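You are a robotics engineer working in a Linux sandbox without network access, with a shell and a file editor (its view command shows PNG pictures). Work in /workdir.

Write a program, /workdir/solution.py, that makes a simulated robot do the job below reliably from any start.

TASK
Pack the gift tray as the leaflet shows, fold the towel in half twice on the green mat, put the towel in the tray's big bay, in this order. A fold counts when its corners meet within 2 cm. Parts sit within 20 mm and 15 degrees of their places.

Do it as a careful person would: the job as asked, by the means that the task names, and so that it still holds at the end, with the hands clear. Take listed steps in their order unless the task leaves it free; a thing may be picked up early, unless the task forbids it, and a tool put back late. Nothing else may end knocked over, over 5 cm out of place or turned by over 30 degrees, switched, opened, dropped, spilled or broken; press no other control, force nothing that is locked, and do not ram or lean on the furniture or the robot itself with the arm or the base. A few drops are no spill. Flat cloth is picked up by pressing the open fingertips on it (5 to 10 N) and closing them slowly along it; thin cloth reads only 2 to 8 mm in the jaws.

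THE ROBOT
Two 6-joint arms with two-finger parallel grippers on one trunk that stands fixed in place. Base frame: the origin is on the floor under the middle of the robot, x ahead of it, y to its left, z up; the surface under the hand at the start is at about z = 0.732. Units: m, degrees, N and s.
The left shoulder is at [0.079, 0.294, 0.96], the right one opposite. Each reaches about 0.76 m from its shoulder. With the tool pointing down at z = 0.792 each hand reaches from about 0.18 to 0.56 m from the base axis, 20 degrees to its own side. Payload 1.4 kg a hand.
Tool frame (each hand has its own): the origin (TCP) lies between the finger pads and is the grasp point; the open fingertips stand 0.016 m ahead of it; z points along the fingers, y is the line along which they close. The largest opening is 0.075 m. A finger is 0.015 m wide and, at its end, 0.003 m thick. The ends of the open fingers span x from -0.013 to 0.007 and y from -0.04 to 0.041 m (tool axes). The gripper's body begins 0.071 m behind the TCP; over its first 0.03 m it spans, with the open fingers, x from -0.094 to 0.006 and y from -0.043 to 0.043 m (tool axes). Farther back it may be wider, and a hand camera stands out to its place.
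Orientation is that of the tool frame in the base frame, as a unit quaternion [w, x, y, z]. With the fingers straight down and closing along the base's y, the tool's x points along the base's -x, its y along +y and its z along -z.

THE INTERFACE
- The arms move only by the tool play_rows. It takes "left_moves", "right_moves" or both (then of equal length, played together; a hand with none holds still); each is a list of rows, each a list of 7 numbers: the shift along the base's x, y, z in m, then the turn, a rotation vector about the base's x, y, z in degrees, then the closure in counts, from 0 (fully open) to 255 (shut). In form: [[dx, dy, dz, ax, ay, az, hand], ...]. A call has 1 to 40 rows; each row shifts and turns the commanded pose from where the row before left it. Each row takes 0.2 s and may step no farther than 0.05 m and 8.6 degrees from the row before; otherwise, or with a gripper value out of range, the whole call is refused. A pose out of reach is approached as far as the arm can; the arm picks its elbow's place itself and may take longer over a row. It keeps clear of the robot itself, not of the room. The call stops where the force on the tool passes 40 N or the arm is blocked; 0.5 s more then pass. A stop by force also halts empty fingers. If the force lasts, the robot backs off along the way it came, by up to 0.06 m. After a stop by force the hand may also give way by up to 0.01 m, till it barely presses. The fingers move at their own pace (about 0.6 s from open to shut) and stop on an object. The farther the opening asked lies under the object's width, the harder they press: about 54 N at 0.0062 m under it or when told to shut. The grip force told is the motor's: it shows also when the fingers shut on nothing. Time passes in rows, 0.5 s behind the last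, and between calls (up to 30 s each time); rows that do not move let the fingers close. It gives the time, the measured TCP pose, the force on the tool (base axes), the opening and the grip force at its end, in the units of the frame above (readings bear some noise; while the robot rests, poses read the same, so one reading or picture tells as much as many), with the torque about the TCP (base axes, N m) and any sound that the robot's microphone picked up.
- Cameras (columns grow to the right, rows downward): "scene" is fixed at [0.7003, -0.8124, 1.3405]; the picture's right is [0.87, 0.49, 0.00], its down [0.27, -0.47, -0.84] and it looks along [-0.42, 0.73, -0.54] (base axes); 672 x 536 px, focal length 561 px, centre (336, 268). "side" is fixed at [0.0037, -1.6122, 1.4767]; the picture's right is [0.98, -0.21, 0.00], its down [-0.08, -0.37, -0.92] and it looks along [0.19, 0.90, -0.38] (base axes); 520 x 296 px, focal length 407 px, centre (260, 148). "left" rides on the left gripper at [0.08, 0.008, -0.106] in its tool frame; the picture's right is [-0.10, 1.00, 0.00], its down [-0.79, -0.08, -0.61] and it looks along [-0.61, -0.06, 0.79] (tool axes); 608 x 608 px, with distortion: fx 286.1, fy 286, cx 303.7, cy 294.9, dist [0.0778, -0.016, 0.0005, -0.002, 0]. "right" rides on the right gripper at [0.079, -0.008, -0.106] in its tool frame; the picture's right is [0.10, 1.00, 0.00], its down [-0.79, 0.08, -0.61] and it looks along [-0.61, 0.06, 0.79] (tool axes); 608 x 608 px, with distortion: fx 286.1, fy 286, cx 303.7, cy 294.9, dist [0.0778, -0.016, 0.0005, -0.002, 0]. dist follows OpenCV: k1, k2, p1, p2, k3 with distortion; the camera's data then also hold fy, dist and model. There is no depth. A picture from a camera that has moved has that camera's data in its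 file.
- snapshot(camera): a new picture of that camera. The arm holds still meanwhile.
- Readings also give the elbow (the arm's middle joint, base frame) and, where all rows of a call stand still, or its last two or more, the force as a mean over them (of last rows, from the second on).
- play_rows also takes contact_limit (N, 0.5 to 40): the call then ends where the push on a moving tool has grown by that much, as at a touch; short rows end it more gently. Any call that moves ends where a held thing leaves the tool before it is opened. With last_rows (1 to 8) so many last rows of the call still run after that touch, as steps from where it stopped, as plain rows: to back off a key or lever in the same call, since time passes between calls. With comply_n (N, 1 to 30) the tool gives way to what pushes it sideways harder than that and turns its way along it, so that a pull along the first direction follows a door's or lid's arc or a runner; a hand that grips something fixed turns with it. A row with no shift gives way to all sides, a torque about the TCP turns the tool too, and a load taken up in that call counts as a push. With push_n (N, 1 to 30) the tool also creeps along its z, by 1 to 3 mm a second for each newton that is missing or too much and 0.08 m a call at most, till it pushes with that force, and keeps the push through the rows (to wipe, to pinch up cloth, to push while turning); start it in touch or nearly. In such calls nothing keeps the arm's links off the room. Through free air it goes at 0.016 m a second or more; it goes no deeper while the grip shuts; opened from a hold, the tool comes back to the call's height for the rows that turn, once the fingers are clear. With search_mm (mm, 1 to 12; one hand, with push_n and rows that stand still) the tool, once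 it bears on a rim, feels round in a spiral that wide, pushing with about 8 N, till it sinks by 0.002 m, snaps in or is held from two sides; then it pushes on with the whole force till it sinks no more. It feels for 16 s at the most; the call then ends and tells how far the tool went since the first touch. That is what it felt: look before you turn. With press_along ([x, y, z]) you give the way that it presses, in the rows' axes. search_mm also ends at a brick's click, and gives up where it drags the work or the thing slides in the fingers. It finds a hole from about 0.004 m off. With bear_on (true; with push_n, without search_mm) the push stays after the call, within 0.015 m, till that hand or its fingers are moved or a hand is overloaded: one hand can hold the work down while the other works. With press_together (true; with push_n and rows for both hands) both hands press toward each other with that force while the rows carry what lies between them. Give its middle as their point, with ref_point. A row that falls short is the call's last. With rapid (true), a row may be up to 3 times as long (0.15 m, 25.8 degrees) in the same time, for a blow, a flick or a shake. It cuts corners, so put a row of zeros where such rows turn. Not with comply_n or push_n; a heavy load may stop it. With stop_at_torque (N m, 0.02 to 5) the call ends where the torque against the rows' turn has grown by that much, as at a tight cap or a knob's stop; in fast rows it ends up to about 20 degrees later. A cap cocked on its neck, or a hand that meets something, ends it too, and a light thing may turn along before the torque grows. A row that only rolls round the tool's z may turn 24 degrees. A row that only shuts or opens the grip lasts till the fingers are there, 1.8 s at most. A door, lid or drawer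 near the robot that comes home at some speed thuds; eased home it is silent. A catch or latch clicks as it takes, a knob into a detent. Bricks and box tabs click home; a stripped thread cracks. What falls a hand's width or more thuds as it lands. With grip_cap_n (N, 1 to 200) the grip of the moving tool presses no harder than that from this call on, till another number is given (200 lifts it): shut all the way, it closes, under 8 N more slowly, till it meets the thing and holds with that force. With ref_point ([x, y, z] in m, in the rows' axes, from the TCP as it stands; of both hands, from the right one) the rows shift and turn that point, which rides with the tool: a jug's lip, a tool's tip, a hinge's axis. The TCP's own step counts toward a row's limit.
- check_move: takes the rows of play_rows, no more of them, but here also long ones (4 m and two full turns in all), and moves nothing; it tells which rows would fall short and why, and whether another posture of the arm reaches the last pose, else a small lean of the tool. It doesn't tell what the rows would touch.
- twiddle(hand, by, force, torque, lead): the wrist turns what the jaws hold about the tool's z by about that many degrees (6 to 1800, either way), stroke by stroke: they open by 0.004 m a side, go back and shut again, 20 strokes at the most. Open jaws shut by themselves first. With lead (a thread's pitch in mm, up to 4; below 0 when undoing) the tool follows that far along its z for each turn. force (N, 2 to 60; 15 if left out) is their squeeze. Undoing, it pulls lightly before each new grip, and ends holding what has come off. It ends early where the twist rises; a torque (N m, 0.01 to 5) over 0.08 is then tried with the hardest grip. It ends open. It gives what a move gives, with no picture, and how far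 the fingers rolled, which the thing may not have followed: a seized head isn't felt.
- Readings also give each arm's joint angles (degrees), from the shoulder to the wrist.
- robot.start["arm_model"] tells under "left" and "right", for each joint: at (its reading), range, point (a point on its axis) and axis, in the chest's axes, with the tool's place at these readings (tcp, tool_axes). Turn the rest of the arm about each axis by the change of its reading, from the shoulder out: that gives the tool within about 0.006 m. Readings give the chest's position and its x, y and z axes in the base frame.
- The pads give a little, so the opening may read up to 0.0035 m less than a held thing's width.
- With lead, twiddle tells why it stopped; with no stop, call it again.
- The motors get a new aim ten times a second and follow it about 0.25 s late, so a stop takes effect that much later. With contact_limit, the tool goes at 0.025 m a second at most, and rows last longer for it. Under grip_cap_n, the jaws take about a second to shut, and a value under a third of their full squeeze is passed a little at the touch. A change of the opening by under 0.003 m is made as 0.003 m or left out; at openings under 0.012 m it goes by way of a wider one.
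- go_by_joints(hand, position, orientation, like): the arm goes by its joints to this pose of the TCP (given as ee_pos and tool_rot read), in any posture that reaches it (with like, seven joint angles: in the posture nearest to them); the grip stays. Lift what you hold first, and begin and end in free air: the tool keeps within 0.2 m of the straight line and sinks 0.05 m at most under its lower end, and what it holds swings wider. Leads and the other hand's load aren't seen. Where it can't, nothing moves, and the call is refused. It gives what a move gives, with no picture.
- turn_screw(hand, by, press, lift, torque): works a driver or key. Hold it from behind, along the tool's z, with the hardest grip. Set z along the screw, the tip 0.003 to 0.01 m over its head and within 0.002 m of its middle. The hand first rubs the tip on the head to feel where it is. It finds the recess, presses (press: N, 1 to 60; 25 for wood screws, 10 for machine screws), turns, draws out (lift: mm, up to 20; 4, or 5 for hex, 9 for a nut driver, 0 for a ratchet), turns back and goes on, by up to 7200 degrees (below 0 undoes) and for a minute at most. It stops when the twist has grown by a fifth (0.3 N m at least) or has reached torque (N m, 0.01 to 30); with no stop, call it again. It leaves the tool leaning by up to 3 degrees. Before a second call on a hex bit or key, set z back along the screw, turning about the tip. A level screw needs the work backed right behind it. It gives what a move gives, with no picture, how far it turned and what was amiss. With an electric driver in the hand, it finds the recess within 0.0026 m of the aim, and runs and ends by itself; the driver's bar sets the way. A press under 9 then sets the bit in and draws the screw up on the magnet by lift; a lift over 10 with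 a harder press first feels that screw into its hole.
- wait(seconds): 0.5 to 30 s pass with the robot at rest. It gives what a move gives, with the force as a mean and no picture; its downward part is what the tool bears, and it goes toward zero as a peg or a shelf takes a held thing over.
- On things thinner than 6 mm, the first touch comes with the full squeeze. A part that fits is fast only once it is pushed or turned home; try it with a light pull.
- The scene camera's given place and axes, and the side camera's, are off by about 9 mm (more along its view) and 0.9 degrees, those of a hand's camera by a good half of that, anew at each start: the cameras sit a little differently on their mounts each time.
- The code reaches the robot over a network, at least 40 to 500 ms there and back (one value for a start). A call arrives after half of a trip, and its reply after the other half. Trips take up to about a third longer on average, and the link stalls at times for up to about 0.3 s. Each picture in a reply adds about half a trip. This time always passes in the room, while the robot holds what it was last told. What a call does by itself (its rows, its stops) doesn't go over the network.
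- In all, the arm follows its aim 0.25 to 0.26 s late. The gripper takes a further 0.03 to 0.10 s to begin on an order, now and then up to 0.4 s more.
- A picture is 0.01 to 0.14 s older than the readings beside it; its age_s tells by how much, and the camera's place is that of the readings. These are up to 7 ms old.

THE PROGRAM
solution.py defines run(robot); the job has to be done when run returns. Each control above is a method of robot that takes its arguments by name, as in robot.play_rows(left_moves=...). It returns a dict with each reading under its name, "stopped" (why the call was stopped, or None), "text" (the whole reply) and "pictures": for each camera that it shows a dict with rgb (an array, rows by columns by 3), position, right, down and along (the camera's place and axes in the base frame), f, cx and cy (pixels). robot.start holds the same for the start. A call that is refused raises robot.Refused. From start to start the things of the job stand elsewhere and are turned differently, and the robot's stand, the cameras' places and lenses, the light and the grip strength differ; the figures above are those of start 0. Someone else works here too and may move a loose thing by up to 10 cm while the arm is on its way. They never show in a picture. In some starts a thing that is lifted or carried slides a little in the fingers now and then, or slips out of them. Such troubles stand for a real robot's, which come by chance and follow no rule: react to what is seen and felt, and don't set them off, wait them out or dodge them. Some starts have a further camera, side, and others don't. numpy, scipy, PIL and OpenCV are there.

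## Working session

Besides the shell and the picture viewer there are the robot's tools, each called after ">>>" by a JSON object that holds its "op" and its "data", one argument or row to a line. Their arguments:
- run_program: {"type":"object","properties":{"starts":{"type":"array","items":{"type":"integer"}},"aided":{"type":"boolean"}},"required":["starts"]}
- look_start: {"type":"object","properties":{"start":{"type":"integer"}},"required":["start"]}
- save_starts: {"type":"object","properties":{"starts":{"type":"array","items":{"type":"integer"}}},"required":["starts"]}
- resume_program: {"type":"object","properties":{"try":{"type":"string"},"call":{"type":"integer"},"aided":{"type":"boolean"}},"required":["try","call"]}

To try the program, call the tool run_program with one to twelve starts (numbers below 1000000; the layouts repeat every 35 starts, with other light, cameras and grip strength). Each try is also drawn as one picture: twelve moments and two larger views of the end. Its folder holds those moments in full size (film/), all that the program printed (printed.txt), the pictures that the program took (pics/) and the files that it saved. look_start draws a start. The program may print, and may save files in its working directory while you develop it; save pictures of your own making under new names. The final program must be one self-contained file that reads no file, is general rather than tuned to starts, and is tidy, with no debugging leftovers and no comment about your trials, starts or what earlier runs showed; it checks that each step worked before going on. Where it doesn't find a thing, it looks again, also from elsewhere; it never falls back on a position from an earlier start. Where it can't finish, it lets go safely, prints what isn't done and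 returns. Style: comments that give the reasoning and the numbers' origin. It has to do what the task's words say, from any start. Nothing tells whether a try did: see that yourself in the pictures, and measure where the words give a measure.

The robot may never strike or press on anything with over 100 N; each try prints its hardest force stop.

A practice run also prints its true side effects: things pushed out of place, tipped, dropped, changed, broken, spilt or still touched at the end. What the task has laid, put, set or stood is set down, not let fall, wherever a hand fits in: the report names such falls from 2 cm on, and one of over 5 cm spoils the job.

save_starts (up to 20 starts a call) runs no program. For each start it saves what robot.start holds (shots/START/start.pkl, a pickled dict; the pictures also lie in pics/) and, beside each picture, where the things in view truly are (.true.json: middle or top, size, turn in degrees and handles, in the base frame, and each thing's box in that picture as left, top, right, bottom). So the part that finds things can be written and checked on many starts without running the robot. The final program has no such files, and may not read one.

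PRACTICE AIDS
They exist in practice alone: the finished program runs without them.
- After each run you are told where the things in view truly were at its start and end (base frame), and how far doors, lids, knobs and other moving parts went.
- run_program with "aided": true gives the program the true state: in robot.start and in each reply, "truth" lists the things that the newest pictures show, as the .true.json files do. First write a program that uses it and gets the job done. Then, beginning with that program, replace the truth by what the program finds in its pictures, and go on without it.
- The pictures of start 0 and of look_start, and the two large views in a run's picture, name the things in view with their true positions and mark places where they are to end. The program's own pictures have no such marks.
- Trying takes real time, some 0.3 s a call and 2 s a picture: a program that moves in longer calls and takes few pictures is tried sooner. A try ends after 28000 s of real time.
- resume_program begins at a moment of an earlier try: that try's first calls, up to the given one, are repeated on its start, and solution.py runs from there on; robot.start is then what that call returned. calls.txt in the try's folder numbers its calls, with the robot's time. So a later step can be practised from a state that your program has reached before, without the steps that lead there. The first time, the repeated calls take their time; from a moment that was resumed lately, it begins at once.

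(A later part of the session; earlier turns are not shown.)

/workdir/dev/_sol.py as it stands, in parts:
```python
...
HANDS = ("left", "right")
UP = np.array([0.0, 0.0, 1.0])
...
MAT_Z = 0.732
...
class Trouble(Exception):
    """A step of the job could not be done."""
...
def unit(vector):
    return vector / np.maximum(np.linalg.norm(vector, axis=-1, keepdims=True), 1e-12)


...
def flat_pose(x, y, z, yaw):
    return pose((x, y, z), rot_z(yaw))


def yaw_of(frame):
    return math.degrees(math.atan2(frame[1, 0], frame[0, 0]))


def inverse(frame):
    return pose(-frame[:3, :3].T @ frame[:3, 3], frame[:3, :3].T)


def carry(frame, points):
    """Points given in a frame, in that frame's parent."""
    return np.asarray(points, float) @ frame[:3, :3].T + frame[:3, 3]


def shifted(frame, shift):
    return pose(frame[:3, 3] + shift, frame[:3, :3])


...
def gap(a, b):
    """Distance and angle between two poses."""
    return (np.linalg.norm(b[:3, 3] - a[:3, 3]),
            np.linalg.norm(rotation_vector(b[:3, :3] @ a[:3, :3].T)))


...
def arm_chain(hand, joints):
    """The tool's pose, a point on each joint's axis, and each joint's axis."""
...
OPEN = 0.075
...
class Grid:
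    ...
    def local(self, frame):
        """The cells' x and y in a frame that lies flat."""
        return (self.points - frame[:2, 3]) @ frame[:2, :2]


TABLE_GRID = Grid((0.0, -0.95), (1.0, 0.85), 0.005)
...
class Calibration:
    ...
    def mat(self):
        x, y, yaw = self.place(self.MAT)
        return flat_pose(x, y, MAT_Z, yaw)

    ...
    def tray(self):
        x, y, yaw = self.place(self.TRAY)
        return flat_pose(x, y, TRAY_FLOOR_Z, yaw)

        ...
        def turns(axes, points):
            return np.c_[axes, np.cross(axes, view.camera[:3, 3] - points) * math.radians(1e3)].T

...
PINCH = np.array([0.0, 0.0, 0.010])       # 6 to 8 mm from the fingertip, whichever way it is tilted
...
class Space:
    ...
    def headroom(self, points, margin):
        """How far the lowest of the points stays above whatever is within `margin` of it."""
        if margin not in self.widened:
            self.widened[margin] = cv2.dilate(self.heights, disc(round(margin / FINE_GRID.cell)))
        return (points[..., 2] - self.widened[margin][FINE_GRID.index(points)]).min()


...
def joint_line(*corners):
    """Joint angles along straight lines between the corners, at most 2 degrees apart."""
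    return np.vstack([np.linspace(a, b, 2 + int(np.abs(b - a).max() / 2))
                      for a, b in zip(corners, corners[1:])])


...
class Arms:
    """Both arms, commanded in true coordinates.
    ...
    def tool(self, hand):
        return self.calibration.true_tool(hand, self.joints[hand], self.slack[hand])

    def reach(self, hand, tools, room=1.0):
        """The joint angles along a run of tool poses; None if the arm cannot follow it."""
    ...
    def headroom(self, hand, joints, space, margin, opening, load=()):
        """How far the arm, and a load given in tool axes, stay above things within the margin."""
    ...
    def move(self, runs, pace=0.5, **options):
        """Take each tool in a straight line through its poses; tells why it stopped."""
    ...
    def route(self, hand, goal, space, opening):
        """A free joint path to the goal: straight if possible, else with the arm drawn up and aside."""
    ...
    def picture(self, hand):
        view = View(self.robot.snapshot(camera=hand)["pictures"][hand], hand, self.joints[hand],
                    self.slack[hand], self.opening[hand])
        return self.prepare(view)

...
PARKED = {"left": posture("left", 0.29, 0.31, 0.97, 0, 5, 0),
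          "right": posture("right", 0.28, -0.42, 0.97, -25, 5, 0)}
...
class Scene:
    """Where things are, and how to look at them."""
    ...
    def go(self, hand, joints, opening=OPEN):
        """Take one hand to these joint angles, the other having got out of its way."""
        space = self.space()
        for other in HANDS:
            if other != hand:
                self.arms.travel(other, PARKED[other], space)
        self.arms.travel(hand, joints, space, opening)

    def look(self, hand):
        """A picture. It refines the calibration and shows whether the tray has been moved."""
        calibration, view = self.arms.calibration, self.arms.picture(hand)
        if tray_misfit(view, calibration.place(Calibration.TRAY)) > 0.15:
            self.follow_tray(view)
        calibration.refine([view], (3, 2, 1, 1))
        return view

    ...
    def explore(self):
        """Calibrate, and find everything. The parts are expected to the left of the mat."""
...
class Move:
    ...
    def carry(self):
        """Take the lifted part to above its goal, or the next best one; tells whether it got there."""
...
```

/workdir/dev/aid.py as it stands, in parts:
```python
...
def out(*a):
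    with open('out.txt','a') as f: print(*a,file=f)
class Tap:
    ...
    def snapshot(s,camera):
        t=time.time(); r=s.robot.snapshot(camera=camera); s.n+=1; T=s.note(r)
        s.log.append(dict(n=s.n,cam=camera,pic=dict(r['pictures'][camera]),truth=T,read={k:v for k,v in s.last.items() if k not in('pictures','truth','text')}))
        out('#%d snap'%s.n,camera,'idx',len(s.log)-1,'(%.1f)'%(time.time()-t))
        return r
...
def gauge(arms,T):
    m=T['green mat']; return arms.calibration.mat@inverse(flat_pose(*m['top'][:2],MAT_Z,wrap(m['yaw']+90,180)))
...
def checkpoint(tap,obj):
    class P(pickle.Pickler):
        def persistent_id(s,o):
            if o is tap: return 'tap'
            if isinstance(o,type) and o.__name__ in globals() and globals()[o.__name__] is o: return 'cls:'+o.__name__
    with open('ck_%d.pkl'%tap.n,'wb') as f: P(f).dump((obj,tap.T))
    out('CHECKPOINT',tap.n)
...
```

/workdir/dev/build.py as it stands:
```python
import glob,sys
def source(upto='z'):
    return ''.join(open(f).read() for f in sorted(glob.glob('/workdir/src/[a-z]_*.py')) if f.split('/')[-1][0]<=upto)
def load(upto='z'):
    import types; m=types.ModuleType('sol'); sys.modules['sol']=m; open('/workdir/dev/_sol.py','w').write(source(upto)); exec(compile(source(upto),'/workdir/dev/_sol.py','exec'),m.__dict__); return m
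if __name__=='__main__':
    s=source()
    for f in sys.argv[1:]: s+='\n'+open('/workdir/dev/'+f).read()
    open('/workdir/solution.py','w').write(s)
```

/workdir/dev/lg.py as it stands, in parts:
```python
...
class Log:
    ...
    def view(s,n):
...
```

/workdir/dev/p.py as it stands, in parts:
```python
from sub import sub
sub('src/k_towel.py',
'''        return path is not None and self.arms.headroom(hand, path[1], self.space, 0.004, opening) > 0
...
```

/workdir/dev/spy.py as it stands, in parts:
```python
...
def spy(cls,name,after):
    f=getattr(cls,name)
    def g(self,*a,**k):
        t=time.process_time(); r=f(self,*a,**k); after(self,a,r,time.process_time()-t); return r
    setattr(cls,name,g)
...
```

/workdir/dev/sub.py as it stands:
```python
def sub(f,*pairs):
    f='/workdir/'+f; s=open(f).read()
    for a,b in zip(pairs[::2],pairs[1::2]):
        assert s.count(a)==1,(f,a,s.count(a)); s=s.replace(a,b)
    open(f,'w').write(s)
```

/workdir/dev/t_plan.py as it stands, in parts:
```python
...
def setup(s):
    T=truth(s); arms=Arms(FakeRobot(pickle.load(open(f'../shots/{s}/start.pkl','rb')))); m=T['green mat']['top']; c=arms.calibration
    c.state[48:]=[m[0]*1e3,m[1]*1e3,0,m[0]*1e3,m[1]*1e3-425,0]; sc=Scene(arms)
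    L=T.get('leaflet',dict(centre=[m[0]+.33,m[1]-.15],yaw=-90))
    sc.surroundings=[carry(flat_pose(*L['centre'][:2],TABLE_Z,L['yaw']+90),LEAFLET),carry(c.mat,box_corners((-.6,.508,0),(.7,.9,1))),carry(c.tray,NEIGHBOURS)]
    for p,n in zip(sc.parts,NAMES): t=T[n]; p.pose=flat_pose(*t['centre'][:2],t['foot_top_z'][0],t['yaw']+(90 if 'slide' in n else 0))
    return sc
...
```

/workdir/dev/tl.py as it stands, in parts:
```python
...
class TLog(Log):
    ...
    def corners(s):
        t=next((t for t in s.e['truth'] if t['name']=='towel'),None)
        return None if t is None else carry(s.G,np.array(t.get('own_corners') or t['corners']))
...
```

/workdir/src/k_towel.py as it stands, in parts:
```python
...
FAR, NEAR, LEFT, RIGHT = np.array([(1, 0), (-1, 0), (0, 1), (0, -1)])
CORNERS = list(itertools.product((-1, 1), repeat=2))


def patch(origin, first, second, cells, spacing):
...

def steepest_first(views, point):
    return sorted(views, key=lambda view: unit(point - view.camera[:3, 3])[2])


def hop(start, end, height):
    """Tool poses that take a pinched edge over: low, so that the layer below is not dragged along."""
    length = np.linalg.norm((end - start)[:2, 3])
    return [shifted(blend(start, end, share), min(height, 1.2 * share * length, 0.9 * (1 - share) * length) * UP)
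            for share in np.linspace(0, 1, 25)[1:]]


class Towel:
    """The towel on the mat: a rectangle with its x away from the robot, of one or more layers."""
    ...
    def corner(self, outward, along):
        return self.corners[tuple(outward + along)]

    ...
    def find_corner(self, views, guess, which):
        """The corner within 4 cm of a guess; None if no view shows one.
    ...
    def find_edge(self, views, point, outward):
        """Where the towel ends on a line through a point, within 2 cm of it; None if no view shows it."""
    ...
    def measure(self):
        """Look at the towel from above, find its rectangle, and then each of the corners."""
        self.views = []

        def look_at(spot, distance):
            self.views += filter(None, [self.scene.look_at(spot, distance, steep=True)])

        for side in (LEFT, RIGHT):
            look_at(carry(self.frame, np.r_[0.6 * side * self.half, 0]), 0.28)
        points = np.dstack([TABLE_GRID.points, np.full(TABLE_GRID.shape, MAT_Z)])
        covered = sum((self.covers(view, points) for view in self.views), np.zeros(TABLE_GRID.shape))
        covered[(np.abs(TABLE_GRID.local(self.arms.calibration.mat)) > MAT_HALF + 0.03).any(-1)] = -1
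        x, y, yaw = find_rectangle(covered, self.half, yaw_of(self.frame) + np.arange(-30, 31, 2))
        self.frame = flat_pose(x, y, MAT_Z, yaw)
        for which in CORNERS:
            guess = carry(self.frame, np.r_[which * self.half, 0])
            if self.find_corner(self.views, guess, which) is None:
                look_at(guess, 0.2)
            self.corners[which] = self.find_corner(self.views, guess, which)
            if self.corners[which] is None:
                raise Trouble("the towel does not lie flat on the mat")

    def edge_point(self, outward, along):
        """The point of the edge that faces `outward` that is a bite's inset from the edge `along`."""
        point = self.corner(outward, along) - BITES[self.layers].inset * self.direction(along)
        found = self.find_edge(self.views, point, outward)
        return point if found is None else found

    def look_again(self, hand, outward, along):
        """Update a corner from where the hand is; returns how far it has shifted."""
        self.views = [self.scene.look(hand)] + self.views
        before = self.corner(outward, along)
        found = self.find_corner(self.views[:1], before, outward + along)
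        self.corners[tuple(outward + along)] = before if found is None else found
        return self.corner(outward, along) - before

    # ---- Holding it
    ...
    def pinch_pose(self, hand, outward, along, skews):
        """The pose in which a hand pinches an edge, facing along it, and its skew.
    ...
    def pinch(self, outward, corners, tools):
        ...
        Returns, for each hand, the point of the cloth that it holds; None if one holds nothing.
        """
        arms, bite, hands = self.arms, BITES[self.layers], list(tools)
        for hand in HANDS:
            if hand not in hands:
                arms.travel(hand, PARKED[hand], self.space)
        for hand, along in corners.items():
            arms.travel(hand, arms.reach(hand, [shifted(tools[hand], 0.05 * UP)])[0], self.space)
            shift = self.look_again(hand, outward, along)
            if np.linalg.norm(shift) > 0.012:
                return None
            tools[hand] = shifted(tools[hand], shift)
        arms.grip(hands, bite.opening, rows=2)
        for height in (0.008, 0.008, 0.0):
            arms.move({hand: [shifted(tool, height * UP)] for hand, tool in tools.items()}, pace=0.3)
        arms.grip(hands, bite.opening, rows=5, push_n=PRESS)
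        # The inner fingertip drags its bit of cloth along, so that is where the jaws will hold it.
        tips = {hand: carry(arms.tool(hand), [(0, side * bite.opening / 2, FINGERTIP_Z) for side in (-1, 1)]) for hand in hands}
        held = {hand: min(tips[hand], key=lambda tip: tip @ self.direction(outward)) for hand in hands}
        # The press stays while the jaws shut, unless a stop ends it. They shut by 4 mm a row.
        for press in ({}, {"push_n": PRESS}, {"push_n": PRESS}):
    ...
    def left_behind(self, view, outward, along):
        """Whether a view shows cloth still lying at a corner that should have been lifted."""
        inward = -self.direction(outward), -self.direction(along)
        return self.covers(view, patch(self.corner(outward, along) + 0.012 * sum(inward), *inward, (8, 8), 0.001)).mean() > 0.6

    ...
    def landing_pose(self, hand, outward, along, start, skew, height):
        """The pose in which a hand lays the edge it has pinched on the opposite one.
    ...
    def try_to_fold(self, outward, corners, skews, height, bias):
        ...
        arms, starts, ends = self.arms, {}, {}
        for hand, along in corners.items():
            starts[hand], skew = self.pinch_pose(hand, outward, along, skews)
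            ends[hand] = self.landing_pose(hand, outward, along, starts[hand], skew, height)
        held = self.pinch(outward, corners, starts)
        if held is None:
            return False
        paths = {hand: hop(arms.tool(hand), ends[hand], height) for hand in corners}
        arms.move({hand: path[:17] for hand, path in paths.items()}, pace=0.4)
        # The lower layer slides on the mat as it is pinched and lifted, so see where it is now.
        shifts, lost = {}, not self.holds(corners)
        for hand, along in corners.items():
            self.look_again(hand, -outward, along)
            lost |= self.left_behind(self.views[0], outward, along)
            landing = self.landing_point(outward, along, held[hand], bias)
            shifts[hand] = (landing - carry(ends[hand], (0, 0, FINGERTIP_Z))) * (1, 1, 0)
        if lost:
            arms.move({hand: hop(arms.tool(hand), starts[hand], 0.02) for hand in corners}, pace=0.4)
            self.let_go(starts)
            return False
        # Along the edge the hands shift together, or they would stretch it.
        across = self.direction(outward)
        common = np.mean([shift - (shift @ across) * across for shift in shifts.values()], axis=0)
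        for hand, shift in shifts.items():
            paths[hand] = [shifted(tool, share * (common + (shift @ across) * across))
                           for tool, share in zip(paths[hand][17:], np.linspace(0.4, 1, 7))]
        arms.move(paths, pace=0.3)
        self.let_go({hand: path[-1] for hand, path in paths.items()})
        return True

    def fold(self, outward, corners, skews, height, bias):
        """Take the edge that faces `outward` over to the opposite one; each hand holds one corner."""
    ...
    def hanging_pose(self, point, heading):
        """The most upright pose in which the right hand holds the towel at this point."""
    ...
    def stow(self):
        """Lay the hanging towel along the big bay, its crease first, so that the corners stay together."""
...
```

```bash
cd /workdir/dev; python3 - <<'E'
from sub import sub
sub('src/k_towel.py',
'''def steepest_first(views, point):
    return sorted(views, key=lambda view: unit(point - view.camera[:3, 3])[2])
''','''def steepest_first(views, point):
    """The views that look down on a point within 45 degrees of the vertical."""
    slopes = [(-unit(point - view.camera[:3, 3])[2], view) for view in views]
    return [view for slope, view in sorted(slopes, key=lambda pair: -pair[0]) if slope > 0.7]
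''',
'''        self.frame = flat_pose(x, y, MAT_Z, yaw)
        for which in CORNERS:
            guess = carry(self.frame, np.r_[which * self.half, 0])
            if self.find_corner(self.views, guess, which) is None:
                look_at(guess, 0.2)
            self.corners[which] = self.find_corner(self.views, guess, which)
            if self.corners[which] is None:
                raise Trouble("the towel does not lie flat on the mat")
''','''        self.frame = flat_pose(x, y, MAT_Z, yaw)
        beyond = (np.abs(TABLE_GRID.local(self.frame)) - self.half).max(-1)
        if max(np.sum(covered[beyond < -0.012] < -0.5), np.sum(covered[beyond > 0.02] > 0.5)) > 0.03 * np.sum(beyond < 0):
            raise Trouble("the towel does not lie on the mat as it should")
        for which in CORNERS:
            guess = carry(self.frame, np.r_[which * self.half, 0])
            if self.find_corner(self.views, guess, which) is None:
                look_at(guess, 0.2)
            self.corners[which] = guess
            self.update_corner(self.views, which)
''',
'''    def look_again(self, hand, outward, along):
        """Update a corner from where the hand is; returns how far it has shifted."""
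        self.views = [self.scene.look(hand)] + self.views
        before = self.corner(outward, along)
        found = self.find_corner(self.views[:1], before, outward + along)
        self.corners[tuple(outward + along)] = before if found is None else found
        return self.corner(outward, along) - before
''','''    def update_corner(self, views, which):
        found = self.find_corner(views, self.corners[tuple(which)], which)
        if found is not None:
            self.corners[tuple(which)] = found
''',
'''            shift = self.look_again(hand, outward, along)
            if np.linalg.norm(shift) > 0.012:
                return None
            tools[hand] = shifted(tools[hand], shift)
''','''            planned, view = self.edge_point(outward, along), self.scene.look(hand)
            self.update_corner([view], outward + along)
            seen = self.find_edge([view], planned, outward)
            if seen is not None:
                tools[hand] = shifted(tools[hand], seen - planned)
            if gap(shifted(tools[hand], 0.05 * UP), arms.tool(hand))[0] > 0.025:
                return None
''',
'''        arms.move({hand: path[:17] for hand, path in paths.items()}, pace=0.4)
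''','''        last = round(0.075 / self.half[abs(outward[1])] / 2 * HOP_STEPS)      # the steps of the last 75 mm
        arms.move({hand: path[:-last] for hand, path in paths.items()}, pace=0.4)
''',
'''            self.look_again(hand, -outward, along)
            lost |= self.left_behind(self.views[0], outward, along)
''','''            view = self.scene.look(hand)
            self.update_corner([view], along - outward)
            lost |= self.left_behind(view, outward, along)
''',
"zip(paths[hand][17:], np.linspace(0.4, 1, 7))]","zip(paths[hand][-last:], np.linspace(0.4, 1, last))]",
"np.linspace(0, 1, 25)[1:]]","np.linspace(0, 1, HOP_STEPS + 1)[1:]]",
"CORNERS = list(itertools.product((-1, 1), repeat=2))\n","CORNERS = list(itertools.product((-1, 1), repeat=2))\nHOP_STEPS = 24\n")
E
cat > e12.py <<'E'
def mm(arms,p): return (carry(inverse(arms.calibration.mat),p)*1e3).round(1).tolist()
def tcorners(tap,arms,label='',snap=False):
    if snap and 'towel' in tap.T: tap.snapshot('scene')
    if 'towel' not in tap.T: return np.zeros((4,3))
    t=tap.T['towel']; G=gauge(arms,tap.T); c=carry(G,np.array(t.get('own_corners') or t['corners']))
    L=carry(inverse(arms.calibration.mat),c)*1e3; d=lambda i,j:(L[i]-L[j])[:2].round().astype(int).tolist()
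    out('TOWEL',label,L.round().astype(int).tolist(),'c1-c0',d(1,0),'c2-c3',d(2,3),'c2-c0',d(2,0),'c3-c0',d(3,0))
    return L
def flat_spread(L): return round(max(np.linalg.norm((a-b)[:2]) for a in L for b in L))
def _meas(T,a,r,t):
    f=inverse(T.arms.calibration.mat)@T.frame; out('MEASURED',T.layers,(f[:2,3]*1e3).round(),round(yaw_of(f),1),[mm(T.arms,c)[:2] for c in T.corners.values()]); tcorners(T.arms.robot,T.arms,'m%d'%T.layers)
    T.arms.robot.log[-1].update(towel=(T.layers,T.frame,T.half))
spy(Towel,'measure',_meas)
def _pinch(T,a,r,t):
    out('PINCH' if r else '!PINCH FAILED',T.layers,[T.arms.opening[h] for h in a[2]],r and {h:mm(T.arms,p) for h,p in r.items()},'corners',[mm(T.arms,T.corner(a[0],al))[:2] for al in a[1].values()])
spy(Towel,'pinch',_pinch)
spy(Towel,'left_behind',lambda T,a,r,t:r and out('!LEFT BEHIND'))
def _pose(T,a,r,t,n):
    R=(r[0] if isinstance(r,tuple) else r); out(n,a[0] if isinstance(a[0],str) else '',mm(T.arms,carry(R,(0,0,.016))),'z',R[:3,2].round(2),'y',R[:3,1].round(2),r[1] if isinstance(r,tuple) else '')
for _n in ('pinch_pose','landing_pose','hanging_pose'): spy(Towel,_n,lambda T,a,r,t,_n=_n:_pose(T,a,r,t,_n))
_look=Scene.look
def _tl(s,h):
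    v=_look(s,h)
    if getattr(s,'tw',0) and s.arms.opening[h]<.015: tcorners(s.arms.robot,s.arms,'held'); out('  tip',mm(s.arms,carry(v.tool,(0,0,.016))))
    return v
Scene.look=_tl
_grip=Arms.grip
def _tg(s,hands,opening,rows=1,**o):
    rel=rows==4 and opening>.04 and 'towel' in s.robot.T and getattr(s,'tw',0)
    if rel:
        for h in hands: s.picture(h)
        tcorners(s.robot,s,'landed'); out('  LANDED',{h:mm(s,carry(s.tool(h),(0,0,.016))) for h in hands})
    return _grip(s,hands,opening,rows,**o)
Arms.grip=_tg
def towel_part(tap,sc):
    arms=sc.arms; sc.tw=arms.tw=1; T=Towel(sc); T.measure(); checkpoint(tap,T)
    T.fold(FAR,{'right':RIGHT,'left':LEFT},range(0,50,5),.055,.006*RIGHT); checkpoint(tap,T); L=tcorners(tap,arms); print('F1',(L[1]-L[0])[:2].round(),(L[2]-L[3])[:2].round(),end=' ')
    T.fold(LEFT,{'left':NEAR},[0],.08,.005*RIGHT); checkpoint(tap,T); L=tcorners(tap,arms); print('F2',(L[1:]-L[0])[:,:2].round().astype(int).tolist(),flat_spread(L),end=' ')
    T.stow(); sc.look_at(carry(arms.calibration.tray,(0,.09,0)),.28,steep=True); L=tcorners(tap,arms,'stowed'); print('S',(L[1:]-L[0])[:,:2].round().astype(int).tolist(),flat_spread(L))
    for h in HANDS: sc.go(h,PARKED[h])
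def experiment(tap,arms):
    sc=Scene(arms); sc.explore(); towel_part(tap,sc)
E
cat > t_tw4.py <<'E'
from t_plan import *
import sol
for s in (0,34,11,3,1,2,12,18,7,26,5,21,19,23):
    sc=setup(s); arms=sc.arms; c=arms.calibration
    for p in sc.parts: p.pose=c.tray@flat_pose(*p.place,0,p.turns[0])
    T=Towel(sc); T.frame=c.mat@flat_pose(-.003,-.003,0,3.5); txt=''; t0=time.time()
    def d(t,hd0):
        R=t[:3,:3]; z=R[:,2]; y=R[:,1]; return '(z %.2f %.2f yz %.2f)'%(z[0],z[1],y[2])
    def cs_(): T.corners={w:carry(T.frame,np.r_[w*T.half,0]) for w in CORNERS}
    try:
        for o,cs,sk,h in ((FAR,{'right':RIGHT,'left':LEFT},range(0,50,5),.055),(LEFT,{'left':NEAR},[0],.08)):
            cs_()
            for hand,al in cs.items():
                a,k=T.pinch_pose(hand,o,al,sk); b=T.landing_pose(hand,o,al,a,k,h); txt+=' %s k%d %s->%s'%(hand[0],k,d(a,0),d(b,0))
                if arms.route(hand,arms.reach(hand,[shifted(a,.05*UP)])[0],T.space,OPEN) is None: txt+=' NOROUTE'
            T.frame=shifted(T.frame,-T.frame[:3,:2]@o*((T.half@o)/2-.012)); T.half=T.half*(1-o/2); T.layers*=2
        cs_(); a,k=T.pinch_pose('right',RIGHT,NEAR,[0]); txt+=' S'+d(a,0)
        if arms.route('right',arms.reach('right',[shifted(a,.05*UP)])[0],T.space,OPEN) is None: txt+=' NOROUTE'
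        for pt in ((-.085,.09,.205),(-.085,.09,.155),(.045,.07,.03)): txt+=d(T.hanging_pose(carry(c.tray,pt),90),0)
    except Trouble as e: txt+=' !!! '+str(e)
    print(s,c.mat[:2,3],txt,'%.1fs'%(time.time()-t0))
E
python3 t_tw4.py; cd ..; python3 dev/build.py aid.py spy.py e12.py
```

```text
0 [ 0.345 -0.065]  r k0 (z -0.11 0.13 yz 0.10)->(z -0.01 0.14 yz 0.00) l k0 (z -0.09 -0.14 yz -0.10)->(z -0.25 -0.15 yz -0.26) l k0 (z -0.06 -0.15 yz -0.14)->(z -0.09 -0.51 yz -0.50) S(z -0.01 0.20 yz 0.20)(z 0.00 0.09 yz 0.00)(z 0.00 0.09 yz 0.00)(z 0.00 0.09 yz 0.00) 0.4s
34 [ 0.345 -0.015]  r k0 (z -0.11 0.13 yz 0.10)->(z -0.01 0.14 yz 0.00) l k0 (z -0.09 -0.14 yz -0.10)->(z -0.25 -0.15 yz -0.26) l k0 (z -0.06 -0.15 yz -0.14)->(z 0.02 -0.26 yz -0.26) S(z -0.01 0.20 yz 0.20)(z 0.00 0.09 yz 0.00)(z 0.00 0.09 yz 0.00)(z 0.00 0.09 yz 0.00) 0.3s
11 [0.345 0.035]  r k0 (z -0.11 0.13 yz 0.10)->(z -0.01 0.14 yz 0.00) l k0 (z -0.09 -0.14 yz -0.10)->(z -0.25 -0.15 yz -0.26) l k0 (z -0.06 -0.15 yz -0.14)->(z 0.07 0.00 yz 0.00) S(z -0.01 0.20 yz 0.20)(z 0.00 0.09 yz 0.00)(z 0.00 0.09 yz 0.00)(z 0.00 0.09 yz 0.00) 0.2s
3 [0.345 0.135]  r k0 (z -0.12 0.20 yz 0.10)->(z -0.01 0.14 yz 0.00) l k0 (z -0.09 -0.14 yz -0.10)->(z -0.25 -0.15 yz -0.26) l k0 (z -0.06 -0.15 yz -0.14)->(z -0.02 0.26 yz 0.26) NOROUTE S(z -0.01 0.20 yz 0.20)(z 0.00 0.09 yz 0.00)(z 0.00 0.09 yz 0.00)(z 0.00 0.09 yz 0.00) 0.4s
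1 [ 0.395 -0.065]  r k0 (z -0.11 0.13 yz 0.10)->(z 0.25 0.15 yz -0.26) l k0 (z -0.09 -0.14 yz -0.10)->(z 0.27 -0.12 yz 0.26) l k0 (z 0.15 -0.13 yz -0.14)->(z 0.15 -0.49 yz -0.50) S(z 0.12 0.21 yz 0.20)(z 0.00 0.09 yz 0.00)(z 0.00 0.09 yz 0.00)(z 0.00 0.09 yz 0.00) 0.2s
2 [ 0.395 -0.015]  r k25 (z 0.08 0.47 yz 0.09)->(z 0.16 0.24 yz -0.26) l k0 (z -0.09 -0.14 yz -0.10)->(z 0.27 -0.12 yz 0.26) l k0 (z 0.15 -0.13 yz -0.14)->(z 0.15 -0.25 yz -0.26) S(z 0.12 0.21 yz 0.20)(z 0.00 0.09 yz 0.00)(z 0.00 0.09 yz 0.00)(z 0.00 0.09 yz 0.00) 0.2s
12 [0.395 0.135]  r k0 (z -0.14 0.58 yz 0.08)->(z 0.25 0.15 yz -0.26) l k0 (z -0.09 -0.14 yz -0.10)->(z 0.27 -0.12 yz 0.26) l k0 (z 0.15 -0.13 yz -0.14)->(z 0.12 0.27 yz 0.26) S(z 0.12 0.21 yz 0.20)(z 0.00 0.09 yz 0.00)(z 0.00 0.09 yz 0.00)(z 0.00 0.09 yz 0.00) 0.1s
18 [ 0.445 -0.065]  r k20 (z 0.02 0.42 yz 0.09)->(z 0.18 0.23 yz -0.26) l k5 (z -0.03 -0.48 yz -0.09)->(z 0.26 -0.14 yz 0.26) l k0 (z 0.15 -0.13 yz -0.14)->(z 0.15 -0.49 yz -0.50) S(z 0.12 0.21 yz 0.20)(z 0.00 0.09 yz 0.00)(z 0.00 0.09 yz 0.00)(z 0.00 0.09 yz 0.00) 0.2s
7 [ 0.445 -0.015]  r k15 (z 0.00 0.54 yz 0.09)->(z 0.20 0.21 yz -0.26) l k0 (z -0.07 -0.47 yz -0.09)->(z 0.27 -0.12 yz 0.26) l k0 (z 0.15 -0.13 yz -0.14)->(z 0.22 -0.25 yz -0.25) S(z 0.12 0.21 yz 0.20)(z 0.00 0.09 yz 0.00)(z 0.00 0.09 yz 0.00)(z 0.00 0.09 yz 0.00) 0.1s
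26 [0.445 0.035]  r k15 (z 0.02 0.59 yz 0.08)->(z 0.20 0.21 yz -0.26) l k0 (z -0.08 -0.35 yz -0.10)->(z 0.27 -0.12 yz 0.26) l k0 (z 0.15 -0.13 yz -0.14)->(z 0.21 -0.07 yz -0.09) S(z 0.12 0.21 yz 0.20)(z 0.00 0.09 yz 0.00)(z 0.00 0.09 yz 0.00)(z 0.00 0.09 yz 0.00) 0.1s
5 [0.445 0.085]  r k20 (z 0.07 0.59 yz 0.08)->(z 0.18 0.23 yz -0.26) l k0 (z -0.09 -0.28 yz -0.10)->(z 0.27 -0.12 yz 0.26) l k0 (z 0.15 -0.13 yz -0.14)->(z 0.20 0.10 yz 0.09) S(z 0.12 0.21 yz 0.20)(z 0.00 0.09 yz 0.00)(z 0.00 0.09 yz 0.00)(z 0.00 0.09 yz 0.00) 0.1s
21 [ 0.495 -0.015]  r k30 (z 0.22 0.66 yz 0.07)->(z 0.14 0.25 yz -0.26) l k15 (z 0.11 -0.64 yz -0.08)->(z 0.23 -0.18 yz 0.26) l k0 (z 0.15 -0.13 yz -0.14)->(z 0.21 -0.41 yz -0.41) S(z 0.12 0.21 yz 0.20)(z 0.00 0.09 yz 0.00)(z 0.00 0.09 yz 0.00)(z 0.00 0.09 yz 0.00) 0.2s
19 [0.495 0.035]  r k30 (z 0.22 0.66 yz 0.07)->(z 0.14 0.25 yz -0.26) l k20 (z 0.14 -0.58 yz -0.08)->(z 0.21 -0.20 yz 0.26) l k0 (z 0.15 -0.13 yz -0.14)->(z 0.28 -0.16 yz -0.17) S(z 0.12 0.21 yz 0.20)(z 0.00 0.09 yz 0.00)(z 0.00 0.09 yz 0.00)(z 0.00 0.09 yz 0.00) 0.1s
23 [0.495 0.085]  r k30 (z 0.22 0.66 yz 0.07)->(z 0.14 0.25 yz -0.26) l k25 (z 0.16 -0.51 yz -0.09)->(z 0.19 -0.22 yz 0.26) l k0 (z 0.15 -0.13 yz -0.14)->(z 0.28 0.02 yz 0.00) S(z 0.12 0.21 yz 0.20)(z 0.00 0.09 yz 0.00)(z 0.00 0.09 yz 0.00)(z 0.00 0.09 yz 0.00) 0.1s
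```

```bash
cd /workdir/dev; cat > t_x.py <<'E'
from t_plan import *
sc=setup(3); arms=sc.arms; c=arms.calibration
for p in sc.parts: p.pose=c.tray@flat_pose(*p.place,0,p.turns[0])
T=Towel(sc); T.frame=c.mat@flat_pose(-.057,-.003,0,3.5); T.half=T.half*(.5,1); T.layers=2
T.corners={w:carry(T.frame,np.r_[w*T.half,0]) for w in CORNERS}
a,k=T.pinch_pose('left',LEFT,NEAR,[0]); g=arms.reach('left',[shifted(a,.05*UP)])[0]; print(g,arms.joints['left'],PARKED['left'])
for j in joint_line(arms.joints['left'],g): print(j.round(),[round(float(arms.headroom('left',j,T.space,m,OPEN)),3) for m in (0.,.01)],arm_chain('left',j)[1][2:5].round(3).tolist())
E
python3 t_x.py
```

```text
[ -8.2938  12.9134 137.0206  35.181   82.1697  -4.8176] [-59.3   2.7 109.1  67.7  90.7 -59.2] [ -2.2108  -4.1727 110.2191  68.9573  89.8074  -2.2024]
[-59.   3. 109.  68.  91. -59.] [-0.618, -0.649] [[0.077, 0.328, 1.224], [0.204, 0.543, 1.188], [0.204, 0.543, 1.114]]
[-57.   3. 110.  67.  90. -57.] [-0.625, -0.656] [[0.078, 0.329, 1.224], [0.212, 0.539, 1.182], [0.212, 0.539, 1.108]]
[-56.   3. 111.  65.  90. -55.] [0.18, -0.631] [[0.08, 0.33, 1.224], [0.22, 0.534, 1.176], [0.22, 0.534, 1.102]]
[-54.   4. 112.  64.  90. -53.] [0.179, -0.637] [[0.082, 0.33, 1.223], [0.228, 0.529, 1.17], [0.228, 0.529, 1.096]]
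[-52.   4. 113.  63.  89. -51.] [0.177, 0.177] [[0.084, 0.331, 1.223], [0.235, 0.524, 1.164], [0.235, 0.524, 1.09]]
[-50.   5. 114.  62.  89. -49.] [0.17, 0.17] [[0.086, 0.331, 1.223], [0.242, 0.519, 1.159], [0.242, 0.518, 1.085]]
[-48.   5. 115.  61.  89. -48.] [0.164, 0.164] [[0.088, 0.332, 1.223], [0.249, 0.513, 1.153], [0.248, 0.512, 1.079]]
[-47.   5. 116.  60.  89. -46.] [0.158, 0.158] [[0.09, 0.332, 1.223], [0.256, 0.507, 1.147], [0.255, 0.506, 1.073]]
[-45.   6. 117.  58.  88. -44.] [0.152, 0.152] [[0.093, 0.332, 1.223], [0.262, 0.5, 1.141], [0.261, 0.499, 1.067]]
[-43.   6. 118.  57.  88. -42.] [0.147, 0.147] [[0.095, 0.332, 1.223], [0.268, 0.493, 1.135], [0.267, 0.492, 1.061]]
[-41.   6. 119.  56.  88. -40.] [0.141, 0.141] [[0.097, 0.332, 1.222], [0.274, 0.486, 1.129], [0.272, 0.485, 1.055]]
[-39.   7. 120.  55.  87. -38.] [0.135, 0.135] [[0.099, 0.332, 1.222], [0.279, 0.479, 1.124], [0.277, 0.478, 1.05]]
[-37.   7. 121.  54.  87. -36.] [0.129, 0.122] [[0.102, 0.332, 1.222], [0.284, 0.472, 1.118], [0.282, 0.47, 1.044]]
[-36.   7. 122.  53.  87. -34.] [0.117, 0.116] [[0.104, 0.332, 1.222], [0.289, 0.464, 1.112], [0.286, 0.462, 1.038]]
[-34.   8. 123.  51.  86. -32.] [0.111, 0.111] [[0.106, 0.331, 1.222], [0.293, 0.456, 1.107], [0.29, 0.454, 1.033]]
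[-32.   8. 124.  50.  86. -30.] [0.106, 0.105] [[0.109, 0.33, 1.221], [0.297, 0.448, 1.101], [0.294, 0.446, 1.027]]
[-30.   9. 125.  49.  86. -28.] [0.1, 0.099] [[0.111, 0.33, 1.221], [0.3, 0.44, 1.096], [0.297, 0.438, 1.022]]
[-28.   9. 126.  48.  86. -26.] [0.094, 0.094] [[0.114, 0.329, 1.221], [0.303, 0.431, 1.09], [0.3, 0.429, 1.016]]
[-27.   9. 127.  47.  85. -24.] [0.089, 0.088] [[0.116, 0.328, 1.221], [0.306, 0.423, 1.085], [0.303, 0.421, 1.011]]
[-25.  10. 128.  46.  85. -22.] [0.083, 0.083] [[0.118, 0.327, 1.22], [0.308, 0.414, 1.08], [0.305, 0.412, 1.006]]
[-23.  10. 129.  44.  85. -20.] [0.079, 0.079] [[0.121, 0.326, 1.22], [0.31, 0.406, 1.074], [0.306, 0.404, 1.0]]
[-21.  10. 130.  43.  84. -18.] [0.074, 0.074] [[0.123, 0.324, 1.22], [0.312, 0.397, 1.069], [0.307, 0.395, 0.995]]
[-19.  11. 131.  42.  84. -16.] [0.07, 0.07] [[0.125, 0.323, 1.219], [0.313, 0.388, 1.064], [0.308, 0.387, 0.99]]
[-17.  11. 132.  41.  84. -15.] [0.066, 0.066] [[0.128, 0.321, 1.219], [0.314, 0.379, 1.059], [0.309, 0.378, 0.985]]
[-16.  11. 133.  40.  83. -13.] [0.062, 0.062] [[0.13, 0.319, 1.219], [0.314, 0.371, 1.054], [0.308, 0.369, 0.98]]
[-14.  12. 134.  39.  83. -11.] [0.058, 0.058] [[0.132, 0.318, 1.218], [0.314, 0.362, 1.049], [0.308, 0.361, 0.976]]
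[-12.  12. 135.  38.  83.  -9.] [0.055, 0.054] [[0.134, 0.316, 1.218], [0.313, 0.354, 1.045], [0.307, 0.352, 0.971]]
[-10.  13. 136.  36.  82.  -7.] [0.05, 0.05] [[0.136, 0.314, 1.218], [0.312, 0.345, 1.04], [0.306, 0.344, 0.966]]
[ -8.  13. 137.  35.  82.  -5.] [0.047, 0.047] [[0.138, 0.311, 1.217], [0.311, 0.337, 1.035], [0.304, 0.336, 0.962]]
```

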